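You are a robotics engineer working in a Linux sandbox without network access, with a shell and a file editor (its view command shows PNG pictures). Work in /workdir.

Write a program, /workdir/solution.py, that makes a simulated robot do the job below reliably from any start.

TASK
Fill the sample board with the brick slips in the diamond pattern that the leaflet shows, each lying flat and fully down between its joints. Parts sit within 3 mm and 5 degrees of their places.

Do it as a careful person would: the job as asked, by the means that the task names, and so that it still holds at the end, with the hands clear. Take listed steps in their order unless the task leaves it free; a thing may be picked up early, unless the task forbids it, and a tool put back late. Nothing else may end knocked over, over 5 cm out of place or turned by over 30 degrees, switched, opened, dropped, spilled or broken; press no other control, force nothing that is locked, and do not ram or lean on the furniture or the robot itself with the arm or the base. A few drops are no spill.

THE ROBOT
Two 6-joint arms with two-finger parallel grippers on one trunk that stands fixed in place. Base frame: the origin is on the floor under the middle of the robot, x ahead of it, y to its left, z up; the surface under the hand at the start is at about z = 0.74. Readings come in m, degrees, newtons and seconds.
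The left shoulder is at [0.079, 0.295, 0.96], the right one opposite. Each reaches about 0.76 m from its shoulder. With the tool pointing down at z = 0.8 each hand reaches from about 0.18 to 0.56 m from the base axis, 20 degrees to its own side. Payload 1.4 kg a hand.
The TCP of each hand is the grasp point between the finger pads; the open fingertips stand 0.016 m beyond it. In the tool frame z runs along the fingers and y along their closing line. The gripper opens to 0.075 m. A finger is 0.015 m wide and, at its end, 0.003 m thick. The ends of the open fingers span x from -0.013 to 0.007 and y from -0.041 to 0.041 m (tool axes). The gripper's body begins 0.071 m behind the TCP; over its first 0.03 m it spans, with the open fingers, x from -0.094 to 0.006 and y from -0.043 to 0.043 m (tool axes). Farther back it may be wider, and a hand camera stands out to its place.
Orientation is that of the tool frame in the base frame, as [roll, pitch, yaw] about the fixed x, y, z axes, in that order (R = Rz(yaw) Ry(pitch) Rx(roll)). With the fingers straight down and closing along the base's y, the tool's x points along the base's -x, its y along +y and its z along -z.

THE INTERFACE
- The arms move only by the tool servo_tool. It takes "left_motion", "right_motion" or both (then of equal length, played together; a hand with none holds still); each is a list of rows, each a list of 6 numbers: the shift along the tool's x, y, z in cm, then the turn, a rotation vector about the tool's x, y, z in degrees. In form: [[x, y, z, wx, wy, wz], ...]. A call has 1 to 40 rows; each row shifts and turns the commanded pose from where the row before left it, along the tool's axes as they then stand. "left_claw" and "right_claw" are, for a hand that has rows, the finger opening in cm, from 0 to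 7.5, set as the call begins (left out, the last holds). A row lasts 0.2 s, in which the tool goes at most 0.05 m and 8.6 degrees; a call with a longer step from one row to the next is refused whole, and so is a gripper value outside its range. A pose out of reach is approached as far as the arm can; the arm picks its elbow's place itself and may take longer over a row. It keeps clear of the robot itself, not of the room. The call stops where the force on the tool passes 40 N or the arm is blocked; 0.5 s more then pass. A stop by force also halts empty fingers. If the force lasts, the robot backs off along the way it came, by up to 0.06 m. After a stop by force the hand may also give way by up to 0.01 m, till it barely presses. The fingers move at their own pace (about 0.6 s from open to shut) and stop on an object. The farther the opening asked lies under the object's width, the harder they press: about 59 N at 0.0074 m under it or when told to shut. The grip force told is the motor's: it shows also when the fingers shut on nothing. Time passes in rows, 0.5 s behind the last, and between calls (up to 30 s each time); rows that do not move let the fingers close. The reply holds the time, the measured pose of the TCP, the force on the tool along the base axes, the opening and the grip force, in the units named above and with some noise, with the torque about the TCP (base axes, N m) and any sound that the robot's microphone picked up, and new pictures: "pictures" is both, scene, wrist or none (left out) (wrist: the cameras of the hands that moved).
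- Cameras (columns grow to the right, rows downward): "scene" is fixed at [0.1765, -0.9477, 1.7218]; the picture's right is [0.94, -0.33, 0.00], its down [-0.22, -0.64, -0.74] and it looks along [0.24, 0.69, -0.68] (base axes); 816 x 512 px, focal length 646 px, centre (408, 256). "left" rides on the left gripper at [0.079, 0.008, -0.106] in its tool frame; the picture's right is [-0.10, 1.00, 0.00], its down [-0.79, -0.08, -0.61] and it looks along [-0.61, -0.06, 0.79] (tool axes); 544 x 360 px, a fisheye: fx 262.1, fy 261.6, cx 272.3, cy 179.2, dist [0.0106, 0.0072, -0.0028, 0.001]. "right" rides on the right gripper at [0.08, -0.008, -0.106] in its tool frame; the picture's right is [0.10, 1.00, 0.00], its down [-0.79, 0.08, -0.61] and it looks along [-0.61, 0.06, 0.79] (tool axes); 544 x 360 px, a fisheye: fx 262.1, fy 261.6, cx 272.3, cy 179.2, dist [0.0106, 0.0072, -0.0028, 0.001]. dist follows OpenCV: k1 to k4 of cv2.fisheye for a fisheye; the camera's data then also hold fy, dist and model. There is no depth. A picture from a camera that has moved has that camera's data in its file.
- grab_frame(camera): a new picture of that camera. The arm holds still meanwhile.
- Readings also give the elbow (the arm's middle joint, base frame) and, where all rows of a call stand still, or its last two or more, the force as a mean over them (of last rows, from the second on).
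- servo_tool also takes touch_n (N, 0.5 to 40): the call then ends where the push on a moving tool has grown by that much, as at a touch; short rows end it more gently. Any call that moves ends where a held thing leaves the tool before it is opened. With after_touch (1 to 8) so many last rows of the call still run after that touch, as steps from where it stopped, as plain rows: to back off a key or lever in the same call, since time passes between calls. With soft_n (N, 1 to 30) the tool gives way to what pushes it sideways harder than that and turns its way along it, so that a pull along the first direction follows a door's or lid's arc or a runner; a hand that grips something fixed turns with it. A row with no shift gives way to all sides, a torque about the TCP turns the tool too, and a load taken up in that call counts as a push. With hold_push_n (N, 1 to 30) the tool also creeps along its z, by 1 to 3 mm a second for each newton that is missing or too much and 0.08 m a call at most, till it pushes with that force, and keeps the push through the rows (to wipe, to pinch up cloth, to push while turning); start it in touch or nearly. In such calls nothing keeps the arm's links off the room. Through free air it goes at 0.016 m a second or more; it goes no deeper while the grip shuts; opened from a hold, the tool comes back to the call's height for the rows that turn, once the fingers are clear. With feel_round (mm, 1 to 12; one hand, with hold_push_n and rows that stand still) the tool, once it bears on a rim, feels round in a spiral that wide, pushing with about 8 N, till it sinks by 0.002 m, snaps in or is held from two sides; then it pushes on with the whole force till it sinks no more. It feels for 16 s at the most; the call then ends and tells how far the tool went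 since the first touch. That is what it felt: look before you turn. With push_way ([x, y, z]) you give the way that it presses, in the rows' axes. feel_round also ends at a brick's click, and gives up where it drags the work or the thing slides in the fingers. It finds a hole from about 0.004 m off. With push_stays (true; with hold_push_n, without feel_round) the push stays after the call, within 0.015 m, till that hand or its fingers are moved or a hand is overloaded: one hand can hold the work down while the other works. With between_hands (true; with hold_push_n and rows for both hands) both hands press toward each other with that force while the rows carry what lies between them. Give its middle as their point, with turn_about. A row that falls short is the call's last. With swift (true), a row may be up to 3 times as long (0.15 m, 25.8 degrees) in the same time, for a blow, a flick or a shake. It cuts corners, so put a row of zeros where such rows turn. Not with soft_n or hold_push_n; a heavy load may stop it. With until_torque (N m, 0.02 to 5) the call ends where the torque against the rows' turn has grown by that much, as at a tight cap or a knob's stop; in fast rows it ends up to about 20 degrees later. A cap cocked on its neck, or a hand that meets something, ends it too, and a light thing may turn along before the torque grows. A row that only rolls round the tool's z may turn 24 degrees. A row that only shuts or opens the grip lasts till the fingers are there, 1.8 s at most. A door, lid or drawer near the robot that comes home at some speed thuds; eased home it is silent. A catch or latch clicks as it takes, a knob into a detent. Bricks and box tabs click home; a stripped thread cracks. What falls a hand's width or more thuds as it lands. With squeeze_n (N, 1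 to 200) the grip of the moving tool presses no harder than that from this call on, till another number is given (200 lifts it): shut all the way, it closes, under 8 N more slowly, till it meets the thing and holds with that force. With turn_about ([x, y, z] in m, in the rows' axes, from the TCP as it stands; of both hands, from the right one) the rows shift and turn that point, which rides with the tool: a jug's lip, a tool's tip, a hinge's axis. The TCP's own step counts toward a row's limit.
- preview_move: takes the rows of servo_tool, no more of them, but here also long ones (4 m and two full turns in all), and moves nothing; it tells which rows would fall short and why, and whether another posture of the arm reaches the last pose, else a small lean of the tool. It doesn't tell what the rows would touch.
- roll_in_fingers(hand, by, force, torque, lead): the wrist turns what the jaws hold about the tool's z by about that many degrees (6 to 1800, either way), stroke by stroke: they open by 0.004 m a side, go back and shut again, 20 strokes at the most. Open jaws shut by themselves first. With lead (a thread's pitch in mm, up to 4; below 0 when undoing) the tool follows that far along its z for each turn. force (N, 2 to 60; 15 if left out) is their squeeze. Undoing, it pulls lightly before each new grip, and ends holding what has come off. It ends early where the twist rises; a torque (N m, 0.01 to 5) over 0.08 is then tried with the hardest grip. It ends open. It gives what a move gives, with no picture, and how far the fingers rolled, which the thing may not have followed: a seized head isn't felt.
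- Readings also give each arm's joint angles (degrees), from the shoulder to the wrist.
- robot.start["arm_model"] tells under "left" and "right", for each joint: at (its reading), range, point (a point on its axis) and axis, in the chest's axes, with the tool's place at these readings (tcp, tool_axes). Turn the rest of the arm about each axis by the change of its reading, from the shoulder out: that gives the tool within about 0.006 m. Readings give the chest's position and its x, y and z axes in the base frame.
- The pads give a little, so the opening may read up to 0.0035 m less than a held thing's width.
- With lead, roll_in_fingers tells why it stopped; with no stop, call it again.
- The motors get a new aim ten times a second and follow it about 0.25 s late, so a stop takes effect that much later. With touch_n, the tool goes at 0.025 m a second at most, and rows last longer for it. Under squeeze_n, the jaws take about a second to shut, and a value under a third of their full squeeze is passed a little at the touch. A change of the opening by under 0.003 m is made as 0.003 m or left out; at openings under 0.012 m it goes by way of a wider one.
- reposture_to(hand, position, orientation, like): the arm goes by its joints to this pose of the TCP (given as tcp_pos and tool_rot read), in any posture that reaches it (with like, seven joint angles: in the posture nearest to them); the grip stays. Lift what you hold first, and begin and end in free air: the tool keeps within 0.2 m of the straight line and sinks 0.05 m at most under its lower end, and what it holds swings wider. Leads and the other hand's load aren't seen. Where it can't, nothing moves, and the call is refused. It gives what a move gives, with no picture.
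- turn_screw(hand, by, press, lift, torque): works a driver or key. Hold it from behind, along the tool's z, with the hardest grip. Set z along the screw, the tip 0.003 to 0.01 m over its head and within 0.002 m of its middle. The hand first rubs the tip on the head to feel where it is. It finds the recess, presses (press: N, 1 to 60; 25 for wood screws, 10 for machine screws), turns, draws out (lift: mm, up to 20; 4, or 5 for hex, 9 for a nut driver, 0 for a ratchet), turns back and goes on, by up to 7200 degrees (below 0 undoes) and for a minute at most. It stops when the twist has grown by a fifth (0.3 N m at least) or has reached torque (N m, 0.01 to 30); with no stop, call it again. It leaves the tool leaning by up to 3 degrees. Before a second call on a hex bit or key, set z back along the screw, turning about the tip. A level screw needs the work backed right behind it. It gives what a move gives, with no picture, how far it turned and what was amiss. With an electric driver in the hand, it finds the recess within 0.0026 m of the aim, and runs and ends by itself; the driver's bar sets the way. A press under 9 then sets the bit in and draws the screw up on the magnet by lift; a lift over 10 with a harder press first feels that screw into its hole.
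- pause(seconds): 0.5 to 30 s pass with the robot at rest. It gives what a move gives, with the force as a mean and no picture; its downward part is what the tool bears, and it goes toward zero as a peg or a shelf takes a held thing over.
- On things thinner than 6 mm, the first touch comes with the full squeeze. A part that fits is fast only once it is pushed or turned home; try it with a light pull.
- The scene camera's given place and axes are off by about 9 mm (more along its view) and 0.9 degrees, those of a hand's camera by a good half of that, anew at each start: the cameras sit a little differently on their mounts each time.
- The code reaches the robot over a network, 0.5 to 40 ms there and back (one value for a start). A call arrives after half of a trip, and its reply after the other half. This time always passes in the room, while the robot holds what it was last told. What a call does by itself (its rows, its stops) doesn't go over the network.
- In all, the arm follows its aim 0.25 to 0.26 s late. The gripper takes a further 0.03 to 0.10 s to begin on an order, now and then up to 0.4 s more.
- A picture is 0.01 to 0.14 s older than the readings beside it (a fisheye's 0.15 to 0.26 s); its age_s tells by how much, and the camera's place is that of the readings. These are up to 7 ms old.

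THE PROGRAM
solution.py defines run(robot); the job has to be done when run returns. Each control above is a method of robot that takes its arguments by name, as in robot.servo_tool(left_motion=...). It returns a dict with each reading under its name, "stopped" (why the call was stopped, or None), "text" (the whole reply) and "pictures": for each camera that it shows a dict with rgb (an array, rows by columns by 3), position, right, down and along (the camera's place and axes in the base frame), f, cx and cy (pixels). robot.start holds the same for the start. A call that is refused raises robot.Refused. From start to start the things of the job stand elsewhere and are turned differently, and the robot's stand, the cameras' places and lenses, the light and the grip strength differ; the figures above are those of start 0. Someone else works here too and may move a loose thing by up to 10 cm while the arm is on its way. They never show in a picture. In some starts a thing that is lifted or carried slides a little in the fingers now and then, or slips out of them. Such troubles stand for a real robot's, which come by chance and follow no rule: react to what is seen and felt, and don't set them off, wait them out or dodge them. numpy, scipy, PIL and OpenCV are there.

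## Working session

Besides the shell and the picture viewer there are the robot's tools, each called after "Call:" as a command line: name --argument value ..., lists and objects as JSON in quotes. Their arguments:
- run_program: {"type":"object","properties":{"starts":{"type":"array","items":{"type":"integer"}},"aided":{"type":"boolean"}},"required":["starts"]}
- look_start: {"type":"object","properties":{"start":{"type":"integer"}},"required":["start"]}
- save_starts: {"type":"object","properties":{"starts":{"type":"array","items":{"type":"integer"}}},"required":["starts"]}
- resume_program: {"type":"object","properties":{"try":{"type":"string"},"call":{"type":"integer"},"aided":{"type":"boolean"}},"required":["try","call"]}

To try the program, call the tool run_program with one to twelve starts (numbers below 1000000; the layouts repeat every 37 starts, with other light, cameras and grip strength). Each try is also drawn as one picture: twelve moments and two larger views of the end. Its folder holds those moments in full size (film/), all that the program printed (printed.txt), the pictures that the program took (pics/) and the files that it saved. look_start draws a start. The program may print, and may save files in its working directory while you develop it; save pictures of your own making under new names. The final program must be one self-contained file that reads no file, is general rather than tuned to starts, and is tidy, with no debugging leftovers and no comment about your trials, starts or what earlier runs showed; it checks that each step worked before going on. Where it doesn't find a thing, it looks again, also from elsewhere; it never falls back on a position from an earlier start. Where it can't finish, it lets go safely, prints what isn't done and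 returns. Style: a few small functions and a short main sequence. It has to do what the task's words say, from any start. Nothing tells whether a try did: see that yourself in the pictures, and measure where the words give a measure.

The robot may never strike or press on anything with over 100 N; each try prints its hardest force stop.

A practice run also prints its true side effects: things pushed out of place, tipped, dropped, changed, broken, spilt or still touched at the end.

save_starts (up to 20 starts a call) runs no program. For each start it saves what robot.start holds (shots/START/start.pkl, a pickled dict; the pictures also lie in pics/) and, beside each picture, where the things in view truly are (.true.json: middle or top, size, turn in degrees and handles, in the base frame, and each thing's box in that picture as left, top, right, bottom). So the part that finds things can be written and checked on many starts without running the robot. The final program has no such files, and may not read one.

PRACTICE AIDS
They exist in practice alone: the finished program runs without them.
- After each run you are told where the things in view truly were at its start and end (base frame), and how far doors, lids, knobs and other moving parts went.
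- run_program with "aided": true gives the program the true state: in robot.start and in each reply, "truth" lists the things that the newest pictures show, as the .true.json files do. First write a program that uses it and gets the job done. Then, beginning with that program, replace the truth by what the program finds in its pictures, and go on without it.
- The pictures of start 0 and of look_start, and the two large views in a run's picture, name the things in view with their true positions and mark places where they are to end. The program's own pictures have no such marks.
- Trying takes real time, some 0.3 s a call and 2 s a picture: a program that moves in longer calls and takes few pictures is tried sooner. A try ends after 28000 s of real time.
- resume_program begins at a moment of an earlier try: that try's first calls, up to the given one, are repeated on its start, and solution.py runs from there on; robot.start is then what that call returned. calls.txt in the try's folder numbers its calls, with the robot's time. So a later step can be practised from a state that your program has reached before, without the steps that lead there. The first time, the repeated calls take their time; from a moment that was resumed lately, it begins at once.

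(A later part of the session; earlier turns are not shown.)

```bash
cd /workdir && cat t7.py; cat src/b_view.py src/c_models.py
```

```text
import pickle,numpy as np
np.set_printoptions(precision=1,suppress=True,linewidth=250)
O=pickle.load(open('t6.pkl','rb'))
for kind in('grey','red','yellow','half'):
    R=[o for o in O if o[2]==kind and not o[3]]
    for n in R[0][4]:
        d=np.array([o[4][n][0] for o in R]);s=np.array([o[4][n][1] for o in R]);j=np.hypot(d[:,0],d[:,1])
        print(kind,n,len(R),'jump med %.2f p90 %.2f  >1: %d >2: %d  rot>2: %d  sup med %.2f <.6: %d <.7: %d'%(np.median(j),np.percentile(j,90),(j>1).sum(),(j>2).sum(),(np.abs(d[:,3:]).max(1)>2).sum(),np.median(s),(s<.6).sum(),(s<.7).sum()))
for o in O:
    if not o[3] and max(np.hypot(*r[0][:2]) for r in o[4].values())>1.5:
        print(o[0],o[1],o[2],' '.join('%s %.1f/%.0f/%.2f'%(n,r[0][0],r[0][4],r[1]) for n,r in o[4].items()))


# ---------------------------------------------------------------- pictures and edge fitting

# Points on edges, the way along each, and the way across it: to its brighter side or, where it has a hue,
# to the side that shows this hue. A crease shows it on both sides.
Edges = namedtuple("Edges", "points along across hue crease")
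# A fitted pose, its covariance, and which of the edge points were found in the picture.
Fit = namedtuple("Fit", "pose cov found edges")


def edges_of(rows):
    return Edges(*(np.concatenate(part) for part in zip(np.zeros((5, 0, 3)), *rows)))


def edge(points, along, across, hue=0, crease=False):
    return Edges(*np.broadcast_arrays(points, along, across, hue, crease))


def some(edges, keep):
    return Edges(*(part[keep] for part in edges))


def sample(image, pixels):
    """The image at fractional pixels, of shape (m, n, 2)."""
    pixels = pixels.astype(np.float32)
    return cv2.remap(image, pixels[..., 0], pixels[..., 1], cv2.INTER_LINEAR)


class View:
    """A picture of a hand's fisheye camera."""

    def __init__(self, picture, balance=1.0):
        self.lens = picture
        self.image = cv2.GaussianBlur((picture["rgb"] * balance).astype(np.float32), (0, 0), 0.7)
        self.read_pose = from_axes([picture[k] for k in ("right", "down", "along")], picture["position"])
        rows, columns = self.image.shape[:2]
        v, u = np.mgrid[:rows, :columns]
        self.usable = ((np.hypot(u - picture["cx"], v - picture["cy"]) < 0.505 * columns)
                       & (u > 2) & (v > 2) & (u < columns - 3) & (v < rows - 3))

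    def project(self, points):
        """Pixels of points given in the camera's frame."""
        lens = self.lens
        radius = np.hypot(points[..., 0], points[..., 1]) + 1e-12
        angle = np.arctan2(radius, points[..., 2])
        scale = angle * np.polyval(np.r_[lens["dist"][::-1], 1], angle ** 2) / radius
        return np.stack([lens["f"] * points[..., 0] * scale + lens["cx"],
                         lens["fy"] * points[..., 1] * scale + lens["cy"]], -1)

    def lookup(self, image, points):
        """The image's values where these points of the camera's frame are seen."""
        pixels = np.rint(self.project(points)).astype(int)
        return image[np.clip(pixels[..., 1], 0, len(image) - 1), np.clip(pixels[..., 0], 0, image.shape[1] - 1)]

    def rectify(self, image, camera, xs, ys, z):
        """The image laid onto a level grid, as seen by a camera at this pose."""
        grid = np.stack(np.broadcast_arrays(xs[:, None], ys, z), -1)
        return sample(image, self.project(apply(invert(camera), grid).astype(np.float32)))

    def sees(self, points):
        return self.lookup(self.usable, points)

    def cover(self, solids, margin=3):
        """Rule out the pixels that show these convex solids, each given by its corners."""
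        mask = np.zeros(self.usable.shape, np.uint8)
        for solid in solids:
            cv2.fillConvexPoly(mask, cv2.convexHull(np.rint(self.project(solid)).astype(np.int32)), 1)
        self.usable = self.usable & (cv2.dilate(mask, np.ones((2 * margin + 1,) * 2, np.uint8)) == 0)

    def contrasts(self, pose, edges, reach):
        """Contrast across each edge in half pixels up to `reach`, and the pixels per change of pose."""
        pixels = self.project(apply(pose, edges.points))
        slopes = np.stack([self.project(apply(pose, edges.points + 1e-5 * e)) - pixels for e in np.eye(3)], 1) / 1e-5
        along = unit(np.einsum("nk,nkc->nc", edges.along, slopes))
        across = along[:, ::-1] * (-1, 1)
        gain = np.einsum("nkc,nc->nk", slopes, across)
        side = np.where((gain * edges.across).sum(1) < 0, -1, 1)[:, None]
        across, gain = across * side, gain * side
        steps = np.arange(-2 * reach - 4, 2 * reach + 5) / 2
        line = pixels[:, None] + across[:, None] * steps[:, None]
        profile = sum(sample(self.image, line + along[:, None] * s) for s in (-1.5, 0, 1.5)) / 3
        grey, hue = profile.mean(2), np.einsum("nsc,nc->ns", profile, edges.hue)
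        brighter, more_hue = grey[:, 5:-3] - grey[:, 3:-5], hue[:, 5:-3] - hue[:, 3:-5]
        hued = np.clip(hue / (grey + 10) / 0.13 - 0.2, 0, 1)
        outline = more_hue + 0.13 * np.linalg.norm(edges.hue, axis=1, keepdims=True) * np.abs(brighter)
        step = np.where(edges.crease[:, :1], np.abs(brighter) * hued[:, :-8], outline)
        contrast = np.where(edges.hue.any(1)[:, None], step * hued[:, 8:], brighter)
        level = grey.mean(1)[:, None] + 30
        return contrast / level, np.hstack([gain, np.cross(edges.points, gain)])


def search_pose(view, pose, edges, doubt):
    """The change of pose, drawn from ever narrower clouds, that lays most edges on contrast."""
    rng, spread = np.random.default_rng(0), np.linalg.cholesky(doubt)
    blur = np.linalg.norm(view.contrasts(pose, edges, 1)[1] @ spread, axis=1)
    reach = int(np.clip(3 * np.percentile(blur, 80), 4, 40))
    contrast, gain = view.contrasts(pose, edges, reach)
    strength, gain = np.tanh(contrast / 0.1).astype(np.float32), gain @ spread
    best = np.zeros((1, 6))
    for width in (1, 0.6, 0.35, 0.2, 0.1, 0.05):
        blurred = cv2.GaussianBlur(strength, (0, 0), sigmaX=max(0.5, 0.25 * width * reach), sigmaY=0.01)
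        cloud = np.vstack([best, best[rng.integers(len(best), size=800)] + rng.normal(size=(800, 6)) * width])
        at = np.clip(np.rint(2 * (cloud @ gain.T + reach)).astype(int), 0, 4 * reach)
        score = blurred[np.arange(len(gain)), at].mean(1) - 0.002 * (cloud ** 2).sum(1)
        best = cloud[np.argsort(-score)[:12]]
    return spread @ best[0]


def edge_offsets(view, pose, edges, reach):
    """How many pixels from its expected place each edge is seen, and whether it is seen at all."""
    contrast, gain = view.contrasts(pose, edges, reach)
    peak = np.argmax(contrast[:, 1:-1], 1) + 1
    before, top, after = (contrast[np.arange(len(peak)), peak + k] for k in (-1, 0, 1))
    offset = (peak + 0.5 * (before - after) / np.minimum(before - 2 * top + after, -1e-9)) / 2 - reach
    return offset, (top > 0.02) & (top >= before) & (top >= after), gain


def align(view, pose, visible_edges, doubt):
    """Fit a model's pose in the camera's frame; `doubt` is the covariance of `pose` along the model's axes."""
    guess, edges, prior = pose, visible_edges(pose), np.linalg.inv(doubt)
    if len(edges.points) >= 12:
        pose = pose @ twisted(search_pose(view, pose, edges, doubt))
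        edges = visible_edges(pose)
    if len(edges.points) < 12:
        return Fit(guess, doubt, np.zeros(len(edges.points), bool), edges)
    for reach in (4, 3, 3, 2, 2, 2):
        offset, found, gain = edge_offsets(view, pose, edges, reach)
        drift, change = twist(invert(guess) @ pose), np.zeros(6)
        for _ in range(5):
            weight = found / (1 + ((offset - gain @ change) / (0.25 * reach)) ** 2)
            information = gain.T @ (gain * weight[:, None]) + prior
            change = np.linalg.solve(information, gain.T @ (offset * weight) - prior @ drift)
        pose = pose @ twisted(change)
    return Fit(pose, np.linalg.inv(information), found & (np.abs(offset - gain @ change) < 1), edges)


def support(fit):
    return fit.found.mean() if len(fit.found) else 0.0


def behind_boxes(eye, points, boxes):
    """Which points are hidden from `eye` by boxes, each given as (pose, half size)."""
    hidden = np.zeros(len(points), bool)
    for pose, half in boxes:
        start = apply(invert(pose), eye)
        ray = apply(invert(pose), points) - start + 1e-12
        low, high = (-half - start) / ray, (half - start) / ray
        enter, leave = np.minimum(low, high).max(1), np.maximum(low, high).min(1)
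        hidden |= (enter < leave) & (enter < 1) & (leave > 0)
    return hidden


# ---------------------------------------------------------------- the hand's shape (tool frame)

TIP = 0.016
CAMERA_BODY = (0.087, 0, -0.115)
FINGER_Z = np.array([13.3, 11.3, 5.3, -2.7, -12.7, -22.7, -37.7, -52.7, -66.7]) * 1e-3
FINGER_THICK = np.array([2.5, 2.75, 3.7, 5.0, 6.5, 10.1, 16.1, 22.0, 25.0]) * 1e-3
FINGER_FRONT = np.array([6.8, 6.9, 7.0, 7.2, 7.3, 7.5, 7.8, 8.1, 8.4]) * 1e-3
FINGER_BACK = np.array([-4.5, -4.9, -11.9, -19.6, -27.9, -36.0, -48.0, -60.0, -71.0]) * 1e-3
PAD_RELIEF = -0.0004 + 0.04 * (FINGER_Z[0] - FINGER_Z)
BODY_POINTS = np.vstack([corners(0.02) + CAMERA_BODY, *itertools.product(
    np.linspace(-0.094, 0.008, 4), np.linspace(-0.066, 0.066, 5), (-0.066, -0.101))])


def finger_sections(opening, side):
    """The four corners of a finger at each height, from its tip to its root."""
    inner, outer = side * (opening / 2 + PAD_RELIEF), side * (opening / 2 + FINGER_THICK)
    return np.stack([np.c_[x, y, FINGER_Z] for x, y in (
        (FINGER_FRONT, outer), (FINGER_BACK, inner), (FINGER_FRONT, inner), (FINGER_BACK, outer))], 1)


def hand_solids(opening):
    solids = [corners((0.052, 0.0125, 0.02)) + (-0.043, y, -0.0837) for y in np.linspace(-0.055, 0.055, 6)]
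    for side in (-1, 1):
        sections = finger_sections(opening, side)
        solids += [np.vstack(pair) for pair in zip(sections, sections[1:])]
    return solids


def hand_points(opening):
    """Points that mark out the fingers, the gripper's body and the camera."""
    fingers = np.vstack([finger_sections(opening, side) for side in (-1, 1)]).reshape(-1, 3)
    return np.vstack([fingers + EZ * (TIP - FINGER_Z[0]), BODY_POINTS])


def finger_outline(opening):
    """The edges at which the fingers stand dark against the table, seen from the hand's camera."""
    rows = []
    for side in (-1, 1):
        sections = finger_sections(opening, side)
        for corner, last, bright in ((0, -0.0507, side * EY), (1, -0.0267, -side * EY)):
            heights = np.arange(0.0093, last, -0.002)
            line = np.stack([np.interp(-heights, -FINGER_Z, c) for c in sections[:, corner].T], 1)
            rows.append(edge(line, unit(np.gradient(line, axis=0)), bright))
        tip = np.linspace(sections[0, 0], sections[0, 2], 5)[1:-1]
        rows += [edge(tip, EY, EX + EZ)] * 2
    return edges_of(rows)


# ---------------------------------------------------------------- the board and the slips
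# The board's frame lies at the middle of the label, level with the joints' tops, x away from the robot.
# A slip's frame lies at its middle, x along its course, z through its face.

COURSE, STRETCH = 0.060, 0.110
JOINT_TOP, JOINT_FOOT = 0.0025, 0.0045      # half widths of a joint, above and below its chamfer
CHAMFER, POCKET_DEPTH = 0.003, 0.010
FULL, HALF = np.array([0.050, 0.025, 0.010]), np.array([0.0225, 0.025, 0.010])
BEVEL = 0.00025
SIZE = {"red": FULL, "yellow": FULL, "grey": FULL, "half": HALF}
# A slip's tint against the board's (log of red over green, and of green over blue), how far that may stray,
# and a blend of red, green and blue that is high on the slip and nought on the board.
TINT = {"red": (0.64, 0.18), "half": (0.64, 0.18), "yellow": (0.18, 0.52), "grey": (-0.02, -0.18)}
TINT_SPREAD = {"red": 0.33, "half": 0.33, "yellow": 0.22, "grey": 0.115}
HUE = {"red": (1, -0.5, -0.5), "half": (1, -0.5, -0.5), "yellow": (0.5, 0.3, -0.8), "grey": (-1.2, -1.2, 2.4)}
LEAFLET = (("red", "yellow", "red"),
           ("half", "grey", "grey", "half"),
           ("grey", None, "grey"),
           ("half", "grey", "grey", "half"),
           ("red", "yellow", "red"))


class Pocket:
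    """A place between the joints, and the kind of slip that belongs in it."""

    def __init__(self, kind, course, x, y):
        self.kind, self.course = kind, course
        self.middle = np.array([x, y, 0.0])
        self.cell = SIZE[kind][1::-1] + 0.005
        self.seat = frame((x, y, SIZE[kind][2] - POCKET_DEPTH), (0, 0, 90 * DEG))
        self.filled, self.nudges = False, 0


def leaflet_pockets():
    pockets = []
    for course, kinds in enumerate(LEAFLET):
        y = 1.5 * STRETCH
        for kind in kinds:
            length = STRETCH / 2 if kind == "half" else STRETCH
            if kind:
                pockets.append(Pocket(kind, course, (2 - course) * COURSE, y - length / 2))
            y -= length
    return pockets


def pocket_edges(view, pose, pocket):
    """The edges of an empty pocket's walls that the camera can tell apart."""
    eye, rows = invert(pose)[:3, 3], []
    for axis, sign in itertools.product((0, 1), (-1, 1)):
        out, along = sign * np.eye(3)[axis], np.eye(3)[1 - axis]
        span = pocket.cell[1 - axis] - 0.009
        steps = np.linspace(-span, span, int(span / 0.0035))[:, None]
        centre = pocket.middle + out * pocket.cell[axis] + steps * along
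        lines = [centre - out * JOINT_TOP, centre - out * JOINT_FOOT - EZ * CHAMFER,
                 centre - out * JOINT_FOOT - EZ * POCKET_DEPTH]
        distance = np.linalg.norm(centre - eye, axis=1)
        sight = unit(centre - eye)
        lean = np.arctan2(sight @ out, -sight[:, 2])
        pixels = view.lens["f"] / distance
        chamfer = pixels * ((JOINT_FOOT - JOINT_TOP) * np.cos(lean) + CHAMFER * np.sin(lean))
        wall = pixels * (POCKET_DEPTH - CHAMFER) * np.sin(lean)
        rows += [edge(lines[0][(wall < 0.7) | (chamfer > 3.5)], along, out),
                 edge(lines[1][(wall > 3) & (chamfer > 3.5)], along, out),
                 edge(lines[2][wall > 3], along, -out)]
    edges = edges_of(rows)
    mouth = edges.points + (eye - edges.points) * (-edges.points[:, 2:] / (eye[2] - edges.points[:, 2:]))
    return some(edges, (np.abs(mouth - pocket.middle)[:, :2] < pocket.cell - JOINT_TOP + 1e-4).all(1))


def slip_edges(view, pose, kind, step=0.004):
    """The edges of a slip that face the camera and that it can tell apart."""
    eye, half, rows = invert(pose)[:3, 3], SIZE[kind] - BEVEL, []
    for axis, i, j in ((0, 1, 2), (1, 0, 2), (2, 0, 1)):
        span = half[axis] - 0.003
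        for si, sj in itertools.product((-1, 1), repeat=2):
            inward = -si * np.eye(3)[i] - sj * np.eye(3)[j]
            points = np.linspace(-span, span, int((span + 0.026) / step))[:, None] * np.eye(3)[axis] - inward * half
            sight = np.array([si * eye[i] - half[i], sj * eye[j] - half[j]])
            widths = 2 * half[[j, i]] * sight / np.hypot(*sight) * view.lens["f"] / np.linalg.norm(eye)
            if widths.max() > 2.5:
                rows.append(edge(points, np.eye(3)[axis], inward, HUE[kind], widths.min() > 2.5))
    return edges_of(rows)


def in_sight(view, pose, edges, boxes=()):
    """The edges that neither the hand nor boxes hide; the boxes are given in the model's frame."""
    keep = view.sees(apply(pose, edges.points))
    return some(edges, keep & ~behind_boxes(invert(pose)[:3, 3], edges.points, boxes))
```

```bash
cd /workdir && cat src/a_geom.py src/d_chain.py src/e_finding.py
```

```text
"""Fill the sample board with brick slips in the leaflet's diamond pattern.

The arms' readings are too rough for the pockets, so everything is done in the board's own frame: each picture of a
hand's camera is fitted to the board's joints, and each arm learns its errors from these fits. Slips are found by
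colour and outline. Each one is picked, measured in the fingers, lowered into its pocket and checked in a picture.
"""
import itertools
from collections import namedtuple

import cv2
import numpy as np

DEG = np.pi / 180
EX, EY, EZ = np.eye(3)


# ---------------------------------------------------------------- poses

def frame(shift=(0, 0, 0), turn=(0, 0, 0)):
    """The 4 x 4 pose with this place and this rotation vector."""
    pose = np.eye(4)
    pose[:3, :3] = cv2.Rodrigues(np.array(turn, float))[0]
    pose[:3, 3] = shift
    return pose


def from_axes(axes, place):
    """The pose whose x, y and z axes lie nearest to the three given."""
    u, _, v = np.linalg.svd(np.array(axes, float).T)
    pose = frame(place)
    pose[:3, :3] = u @ v
    return pose


def invert(pose):
    back = np.eye(4)
    back[:3, :3] = pose[:3, :3].T
    back[:3, 3] = -pose[:3, 3] @ pose[:3, :3]
    return back


def apply(pose, points):
    return np.asarray(points) @ pose[:3, :3].T + pose[:3, 3]


def twist(pose):
    """Shift and rotation vector of a pose, as six numbers."""
    r = pose[:3, :3]
    axis = np.array([r[2, 1] - r[1, 2], r[0, 2] - r[2, 0], r[1, 0] - r[0, 1]]) / 2
    sine = np.linalg.norm(axis)
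    return np.r_[pose[:3, 3], axis * np.arctan2(sine, (np.trace(r) - 1) / 2) / max(sine, 1e-12)]


def twisted(six):
    return frame(six[:3], six[3:])


def doubt_of(shifts, turns):
    """The covariance of a pose with these standard deviations, in mm and degrees."""
    return np.diag(np.r_[np.broadcast_to(shifts, 3) / 1000, np.broadcast_to(turns, 3) * DEG] ** 2)


def shifted(pose, shift):
    return frame(shift) @ pose


def alike(one, other, distance, degrees):
    between = invert(one) @ other
    return np.linalg.norm(between[:3, 3]) < distance and np.trace(between[:3, :3]) > 1 + 2 * np.cos(degrees * DEG)


def unit(vectors):
    return vectors / (np.linalg.norm(vectors, axis=-1, keepdims=True) + 1e-12)


def corners(half):
    return np.array(list(itertools.product((-1, 1), repeat=3))) * half


# ---------------------------------------------------------------- the arms

JOINTS = [0, 1, 3, 4, 5, 6]


class Chain:
    """An arm's kinematics as its readings have it."""

    def __init__(self, start, side):
        model = start["arm_model"][side]
        chest = from_axes(start["chest axes"], start["chest position"])
        self.zero = np.radians(model["at"])[JOINTS]
        self.limits = np.radians(model["range"])[JOINTS].T
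        self.points = apply(chest, model["point"])[JOINTS]
        self.axes = unit(np.array(model["axis"])[JOINTS] @ chest[:3, :3].T)
        self.home = chest @ from_axes(model["tool_axes"], model["tcp"])
        self.spins = np.zeros((6, 4, 4))
        self.spins[:, :3, :3] = np.cross(np.eye(3), self.axes[:, None])
        self.spins[:, :3, 3] = np.cross(self.points, self.axes)

    def links(self, joints):
        angles = (joints - self.zero)[:, None, None]
        turns = np.eye(4) + np.sin(angles) * self.spins + (1 - np.cos(angles)) * self.spins @ self.spins
        return np.array(list(itertools.accumulate(turns, np.matmul)))

    def tool(self, joints):
        return self.links(joints)[-1] @ self.home

    def camera_gap(self, joints):
        """How far the hand's camera is from the middle of the upper arm."""
        links = self.links(joints)
        shoulder, elbow = (apply(links[i], self.points[i]) for i in (1, 2))
        camera = apply(links[-1] @ self.home, CAMERA_BODY)
        return np.linalg.norm(np.linspace(shoulder, elbow, 20) - camera, axis=1).min()

    def jacobian(self, joints):
        """The tool's twist, in its own axes, for a turn of each joint."""
        links = self.links(joints)
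        links = invert(links[-1] @ self.home) @ links
        axes = np.einsum("nij,nj->ni", links[:, :3, :3], self.axes)
        points = np.einsum("nij,nj->ni", links[:, :3, :3], self.points) + links[:, :3, 3]
        return np.vstack([np.cross(points, axes).T, axes.T])

    def solve(self, pose, joints=None):
        """The joint angles, elbow up, that give this pose; None if there are none."""
        if joints is None:
            out = complex(*(apply(pose, -0.16 * EZ) - self.points[0])[:2])
            swing, roll = self.axes[0, 2] * np.angle([out, -out / complex(*pose[:2, 0])])
            joints = np.r_[swing, np.radians([40, 80, 50, 90]), roll]
        for _ in range(20):
            miss = twist(invert(self.tool(joints)) @ pose)
            if np.abs(miss).max() < 1e-6:
                return joints
            slopes = self.jacobian(joints)
            step = np.linalg.solve(slopes.T @ slopes + 1e-8 * np.eye(6), slopes.T @ miss)
            joints = joints + step * min(1, 0.4 / np.abs(step).max())
        return None

    def refine(self, joints, pose):
        """Rough joint angles for a pose, made exact if possible."""
        exact = self.solve(pose, joints)
        return joints if exact is None else exact

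    def rows(self, start, end, step, least_elbow_step=0.6 * DEG):
        """Rows for servo_tool that take the joints evenly from start to end, by at most `step` a row."""
        # An elbow that is nearly straight follows quick moves only late.
        elbow_step = max(least_elbow_step, 0.08 * (min(start[2], end[2]) - 25 * DEG))
        for count in itertools.count(1 + int(abs(end[2] - start[2]) / elbow_step)):
            poses = [self.tool(joints) for joints in np.linspace(start, end, count + 1)]
            rows = np.array([twist(invert(a) @ b) for a, b in zip(poses, poses[1:])])
            if (np.linalg.norm(rows.reshape(-1, 2, 3), axis=2) < (step, 8.4 * DEG)).all():
                return (rows * np.repeat([100, 1 / DEG], 3)).tolist()


def pose_at(position, orientation):
    roll, pitch, yaw = np.radians(orientation)
    return frame(position, EZ * yaw) @ frame(turn=EY * pitch) @ frame(turn=EX * roll)


def read_pose(reply, side):
    return pose_at(reply[side + "_tcp_pos"], reply[side + "_tool_rot"])


# ---------------------------------------------------------------- finding the board and the slips

TABLE = -0.022                              # the table's height in the board's frame
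BOARD_BOX = (frame(EZ * TABLE), np.array([0.165, 0.18, -TABLE]))
GRID = 0.003
Slip = namedtuple("Slip", "kind pose")


def white_balance(view, camera, pockets):
    """The gains of red, green and blue that make the floors of the pockets grey."""
    floors = apply(invert(camera), [pocket.middle - EZ * POCKET_DEPTH for pocket in pockets])
    colours = view.lookup(cv2.blur(view.image, (7, 7)), floors[view.sees(floors)])
    return np.median(colours.mean(1, keepdims=True) / colours, 0)


def colour_maps(view):
    """For each kind, an image that is 1 where its colour shows, -1 where not, and 0 where nothing is seen."""
    logs = np.log(cv2.GaussianBlur(view.image, (0, 0), 0.8) + 4)
    tints = logs[..., :2] - logs[..., 1:]
    return {kind: (np.clip(2.3 - 2.3 * np.linalg.norm(tints - tint, axis=2) / TINT_SPREAD[kind], -1, 1)
                   * view.usable).astype(np.float32) for kind, tint in TINT.items()}


def turned_grid(reach, yaw):
    """The coordinates of a square of grid cells, in axes that are turned by `yaw`."""
    steps = GRID * np.arange(-int(reach / GRID), int(reach / GRID) + 1)
    return np.stack(np.meshgrid(steps, steps, indexing="ij"), -1) @ frame(turn=EZ * yaw)[:2, :2]


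def ridges(image):
    return cv2.GaussianBlur(image, (0, 0), 0.8) - cv2.GaussianBlur(image, (0, 0), 2.5)


def joint_pattern(pockets, yaw):
    cells = turned_grid(0.21, yaw)
    inside = (np.abs(cells) < (2.5 * COURSE + JOINT_TOP, 1.5 * STRETCH + JOINT_TOP)).all(2)
    for pocket in pockets:
        inside &= (np.abs(cells - pocket.middle[:2]) > pocket.cell - JOINT_TOP).any(2)
    return ridges(inside.astype(np.float32))


def board_guesses(view, camera, pockets):
    """Likely poses of the board in the camera's frame, for a camera that may be tipped unknowingly."""
    xs = ys = np.arange(-0.39, 0.39, GRID)
    patterns = {yaw: joint_pattern(pockets, yaw) for yaw in np.radians(np.arange(-18, 19, 3))}
    relief, guesses = np.log(view.image.mean(2) + 10), []
    for tip in itertools.product(np.radians([-7, -3.5, 0, 3.5, 7]), repeat=2):
        tipped = frame(camera[:3, 3], tip + (0,)) @ shifted(camera, -camera[:3, 3])
        level = np.clip(ridges(view.rectify(relief, tipped, xs, ys, 0)), -0.1, 0.1)
        level *= cv2.erode(view.rectify(view.usable.astype(np.uint8), tipped, xs, ys, 0), np.ones((5, 5)))
        for yaw, pattern in patterns.items():
            _, score, _, (j, i) = cv2.minMaxLoc(cv2.filter2D(level, -1, pattern, borderType=cv2.BORDER_CONSTANT))
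            guesses.append((score, invert(tipped) @ frame((xs[i], ys[j], 0), EZ * yaw)))
    return [pose for _, pose in sorted(guesses, key=lambda guess: -guess[0])[:4]]


def slip_boxes(slips, margin=-0.0005):
    return [(slip.pose, SIZE[slip.kind] + margin) for slip in slips]


def seated(pockets):
    return [Slip(pocket.kind, pocket.seat) for pocket in pockets if pocket.filled]


def fit_board(view, pose, doubt, pockets, loose):
    """Fit the board by its empty pockets and the slips that sit in the others."""
    def visible_edges(pose):
        rows = [pocket_edges(view, pose, pocket) for pocket in pockets if not pocket.filled]
        for slip in seated(pockets):
            edges = slip_edges(view, pose @ slip.pose, slip.kind, 0.007)
            turn = slip.pose[:3, :3].T
            edges = Edges(apply(slip.pose, edges.points), edges.along @ turn, edges.across @ turn, *edges[3:])
            rows.append(some(edges, edges.points[:, 2] > 0.008))
        return in_sight(view, pose, edges_of(rows), slip_boxes(seated(pockets) + loose))

    first = align(view, pose, visible_edges, doubt)
    return align(view, first.pose, visible_edges, doubt_of(2, 0.7))


def fit_slip(view, camera, slip, doubt, others=()):
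    """Fit a slip whose pose in the board's frame is roughly known; gives the slip and the fit."""
    def visible_edges(pose):
        boxes = [(invert(camera @ pose) @ box, half) for box, half in slip_boxes(others) + [BOARD_BOX]]
        return in_sight(view, pose, slip_edges(view, pose, slip.kind), boxes)

    fit = align(view, invert(camera) @ slip.pose, visible_edges, doubt)
    return Slip(slip.kind, camera @ fit.pose), fit


def face_points(slip, inset=0.004):
    """Points spread over a slip's face, in the board's frame."""
    x, y, z = SIZE[slip.kind] - (inset, inset, 0)
    return apply(slip.pose, list(itertools.product(np.linspace(-x, x, 9), np.linspace(-y, y, 5), [z])))


def slip_corners(slip):
    return apply(slip.pose, corners(SIZE[slip.kind]))


def colour_share(view, colours, camera, slip):
    """From 1 if the slip's whole face shows its colour to -1 if it shows another; 0 if it is hidden."""
    return view.lookup(colours[slip.kind], apply(invert(camera), face_points(slip))).mean()


def share_shown(view, camera, slip, distance=0.44):
    """How much of a slip and its surround is in the picture; 0 if the camera is too far or too low."""
    sight = camera[:3, 3] - slip.pose[:3, 3]
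    shown = view.sees(apply(invert(camera), face_points(slip, -0.004)))
    return shown.mean() * (np.linalg.norm(sight) < distance and unit(sight)[2] > 0.5)


def raised(slip):
    return slip.pose[2, 3] > TABLE + 0.016


def steep(slip):
    return abs(slip.pose[2, 2]) < np.cos(33 * DEG)


def sides_seen(slip, fit):
    """On how many of a slip's four sides edges were found; 0 if too many of all its edges were not."""
    up = np.abs(slip.pose[2, :3]).argmax()
    level = fit.found & (fit.edges.along[:, up] == 0)
    sides = [level & (fit.edges.across[:, axis] == sign) for axis in range(3) for sign in (-1, 1) if axis != up]
    return sum(side.sum() >= 4 for side in sides) * (support(fit) > (0.58 if up == 2 else 0.87))


def evenness(view, camera, slip):
    """The share of a slip's face that is as bright at the rim as a little farther in."""
    rim, inner = (view.lookup(view.image, apply(invert(camera), face_points(slip, inset))).sum(1) + 10
                  for inset in (0.002, 0.009))
    return (np.abs(np.log(rim / inner)) < 0.15).mean()


def footprint_pattern(half, yaw):
    outside = (np.abs(turned_grid(0.066, yaw)) - half[:2]).max(2)
    inside, ring = outside < -0.001, (outside > 0.001) & (outside < 0.008)
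    return (inside / inside.sum() - 0.5 * ring / ring.sum()).astype(np.float32)


def slip_guesses(view, colours, camera, floor, stance=np.eye(4)):
    """Slips that would explain the colours if they rested at this height, with a score for each."""
    xs, ys = (camera[axis, 3] + np.arange(-0.33, 0.33, GRID) for axis in (0, 1))
    yaws = np.radians(np.arange(0, 180, 7.5))
    for kind in SIZE:
        half = np.abs(stance[:3, :3]) @ SIZE[kind]
        ground = np.minimum(*(view.rectify(colours[kind], camera, xs, ys, floor + z) for z in (0.012, 2 * half[2])))
        scores = np.array([cv2.filter2D(ground, -1, footprint_pattern(half, yaw)) for yaw in yaws])
        best = scores.max(0)
        for i, j in np.argwhere((best > 0.6) & (best == cv2.dilate(best, np.ones((11, 11))))):
            pose = frame((xs[i], ys[j], floor + half[2]), EZ * yaws[scores[:, i, j].argmax()]) @ stance
            for turn in (0, 90) if kind == "half" else (0,):
                yield best[i, j], Slip(kind, pose @ frame(turn=EZ * turn * DEG))


def stray_guesses(view, colours, camera):
    """Guesses at slips that have fallen: they may lie on something, lean on it or stand on edge."""
    yield from slip_guesses(view, colours, camera, 0.004)
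    for score, guess in slip_guesses(view, colours, camera, -0.008):
        lengthwise = 40 if guess.kind == "half" else 16
        for tip in (EX * 0, EX * 40, EX * -40, EY * lengthwise, EY * -lengthwise):
            yield score, Slip(guess.kind, guess.pose @ frame(turn=tip * DEG))
    for floor in (TABLE, -0.004):
        for score, guess in slip_guesses(view, colours, camera, floor, frame(turn=EX * 90 * DEG)):
            faces_away = apply(invert(guess.pose), camera[:3, 3])[2] < 0
            yield score, Slip(guess.kind, guess.pose @ frame(turn=EY * np.pi * faces_away))


def touches(points, boxes):
    return any((np.abs(apply(invert(pose), points)) < half).all(1).any() for pose, half in boxes)


def overlap(one, other):
    """Whether two slips would take up the same room."""
    return any(touches(face_points(a, 0.012) - 0.01 * a.pose[:3, 2], slip_boxes([b]))
               for a, b in ((one, other), (other, one)))


def on_board(slip):
    return (np.abs(face_points(slip, 0)[:, :2]) < BOARD_BOX[1][:2]).all(1).any()


def lies_home(view, camera, pocket, slips):
    """Whether the right slip is seen to lie flat and fully down in a pocket."""
    home, others = Slip(pocket.kind, pocket.seat), [slip for slip in slips if slip.pose is not pocket.seat]
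    if share_shown(view, camera, home, 0.28) < 0.7:
        return False
    (slip, fit), (tipped, tipped_fit) = (fit_slip(view, camera, home, doubt, others)
                                         for doubt in (doubt_of(0.5, 0.4), doubt_of(4, (8, 5, 3))))
    if support(tipped_fit) > support(fit) + 0.04:
        slip, fit = tipped, tipped_fit
    off = face_points(slip, 0) - face_points(home, 0)
    trace("CHECK", pocket.kind, pocket.course, pocket.middle[1], sides_seen(slip, fit), support(fit), fit is tipped_fit, np.abs(off[:, :2]).max() * 1000, off[:, 2].max() * 1000)
    return sides_seen(slip, fit) == 4 and np.abs(off[:, :2]).max() < 0.003 and off[:, 2].max() < 0.006


def explained(camera, slip, others):
    """Whether other slips of its colour show where this one would."""
    face, alikes = face_points(slip, 0.008), [other for other in others if TINT[other.kind] == TINT[slip.kind]]
    return behind_boxes(camera[:3, 3], face + 0.2 * (face - camera[:3, 3]), slip_boxes(alikes)).mean() > 0.6


def propped(camera, slip, others):
    """Whether a slip stands on edge, or has the board or one of the others under it."""
    props = slip_boxes([other for other in others if not explained(camera, slip, [other])], 0.003) + [BOARD_BOX]
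    back = face_points(slip, 0) - 0.02 * slip.pose[:3, 2]
    return abs(slip.pose[2, 2]) < 0.5 or touches(back * (1, 1, 0) + EZ * TABLE / 2, props)


def find_slips(view, camera, placed, known, strays):
    """The loose slips in good view: those flat on the table and, if asked, strays."""
    colours, found, slips = colour_maps(view), [], []

    def try_out(score, guess, doubt, sides):
        slip, fit = fit_slip(view, camera, guess, doubt, placed)
        score += 2 * support(fit) + 2 * evenness(view, camera, slip) + 0.004 * fit.found.sum()
        return [(score, slip, support(fit))] if sides_seen(slip, fit) >= sides else []

    for score, guess in slip_guesses(view, colours, camera, TABLE):
        sides, shown = (3, 0.6) if guess.kind != "half" or score > 1.35 else (4, 0.8)
        if share_shown(view, camera, guess) >= shown:
            found += try_out(score + 0.1, guess, doubt_of((4, 4, 1.5), (0.6, 0.6, 6)), sides)
    sure = placed + [slip for _, slip, share in found if share > 0.9 and slip.kind != "half"]
    props = known + [slip for _, slip, _ in found]
    for score, guess in stray_guesses(view, colours, camera) if strays else ():
        if share_shown(view, camera, guess, 0.34) >= 0.8 and not explained(camera, guess, sure):
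            fitted = try_out(score, guess, doubt_of(5, (12, 7, 6)), 4)
            found += [option for option in fitted if propped(camera, option[1], props)]
    for _, slip, _ in sorted(found, key=lambda option: -option[0]):
        if not explained(camera, slip, slips + placed) and not any(overlap(slip, other) for other in slips):
            slips.append(slip)
    return slips
```

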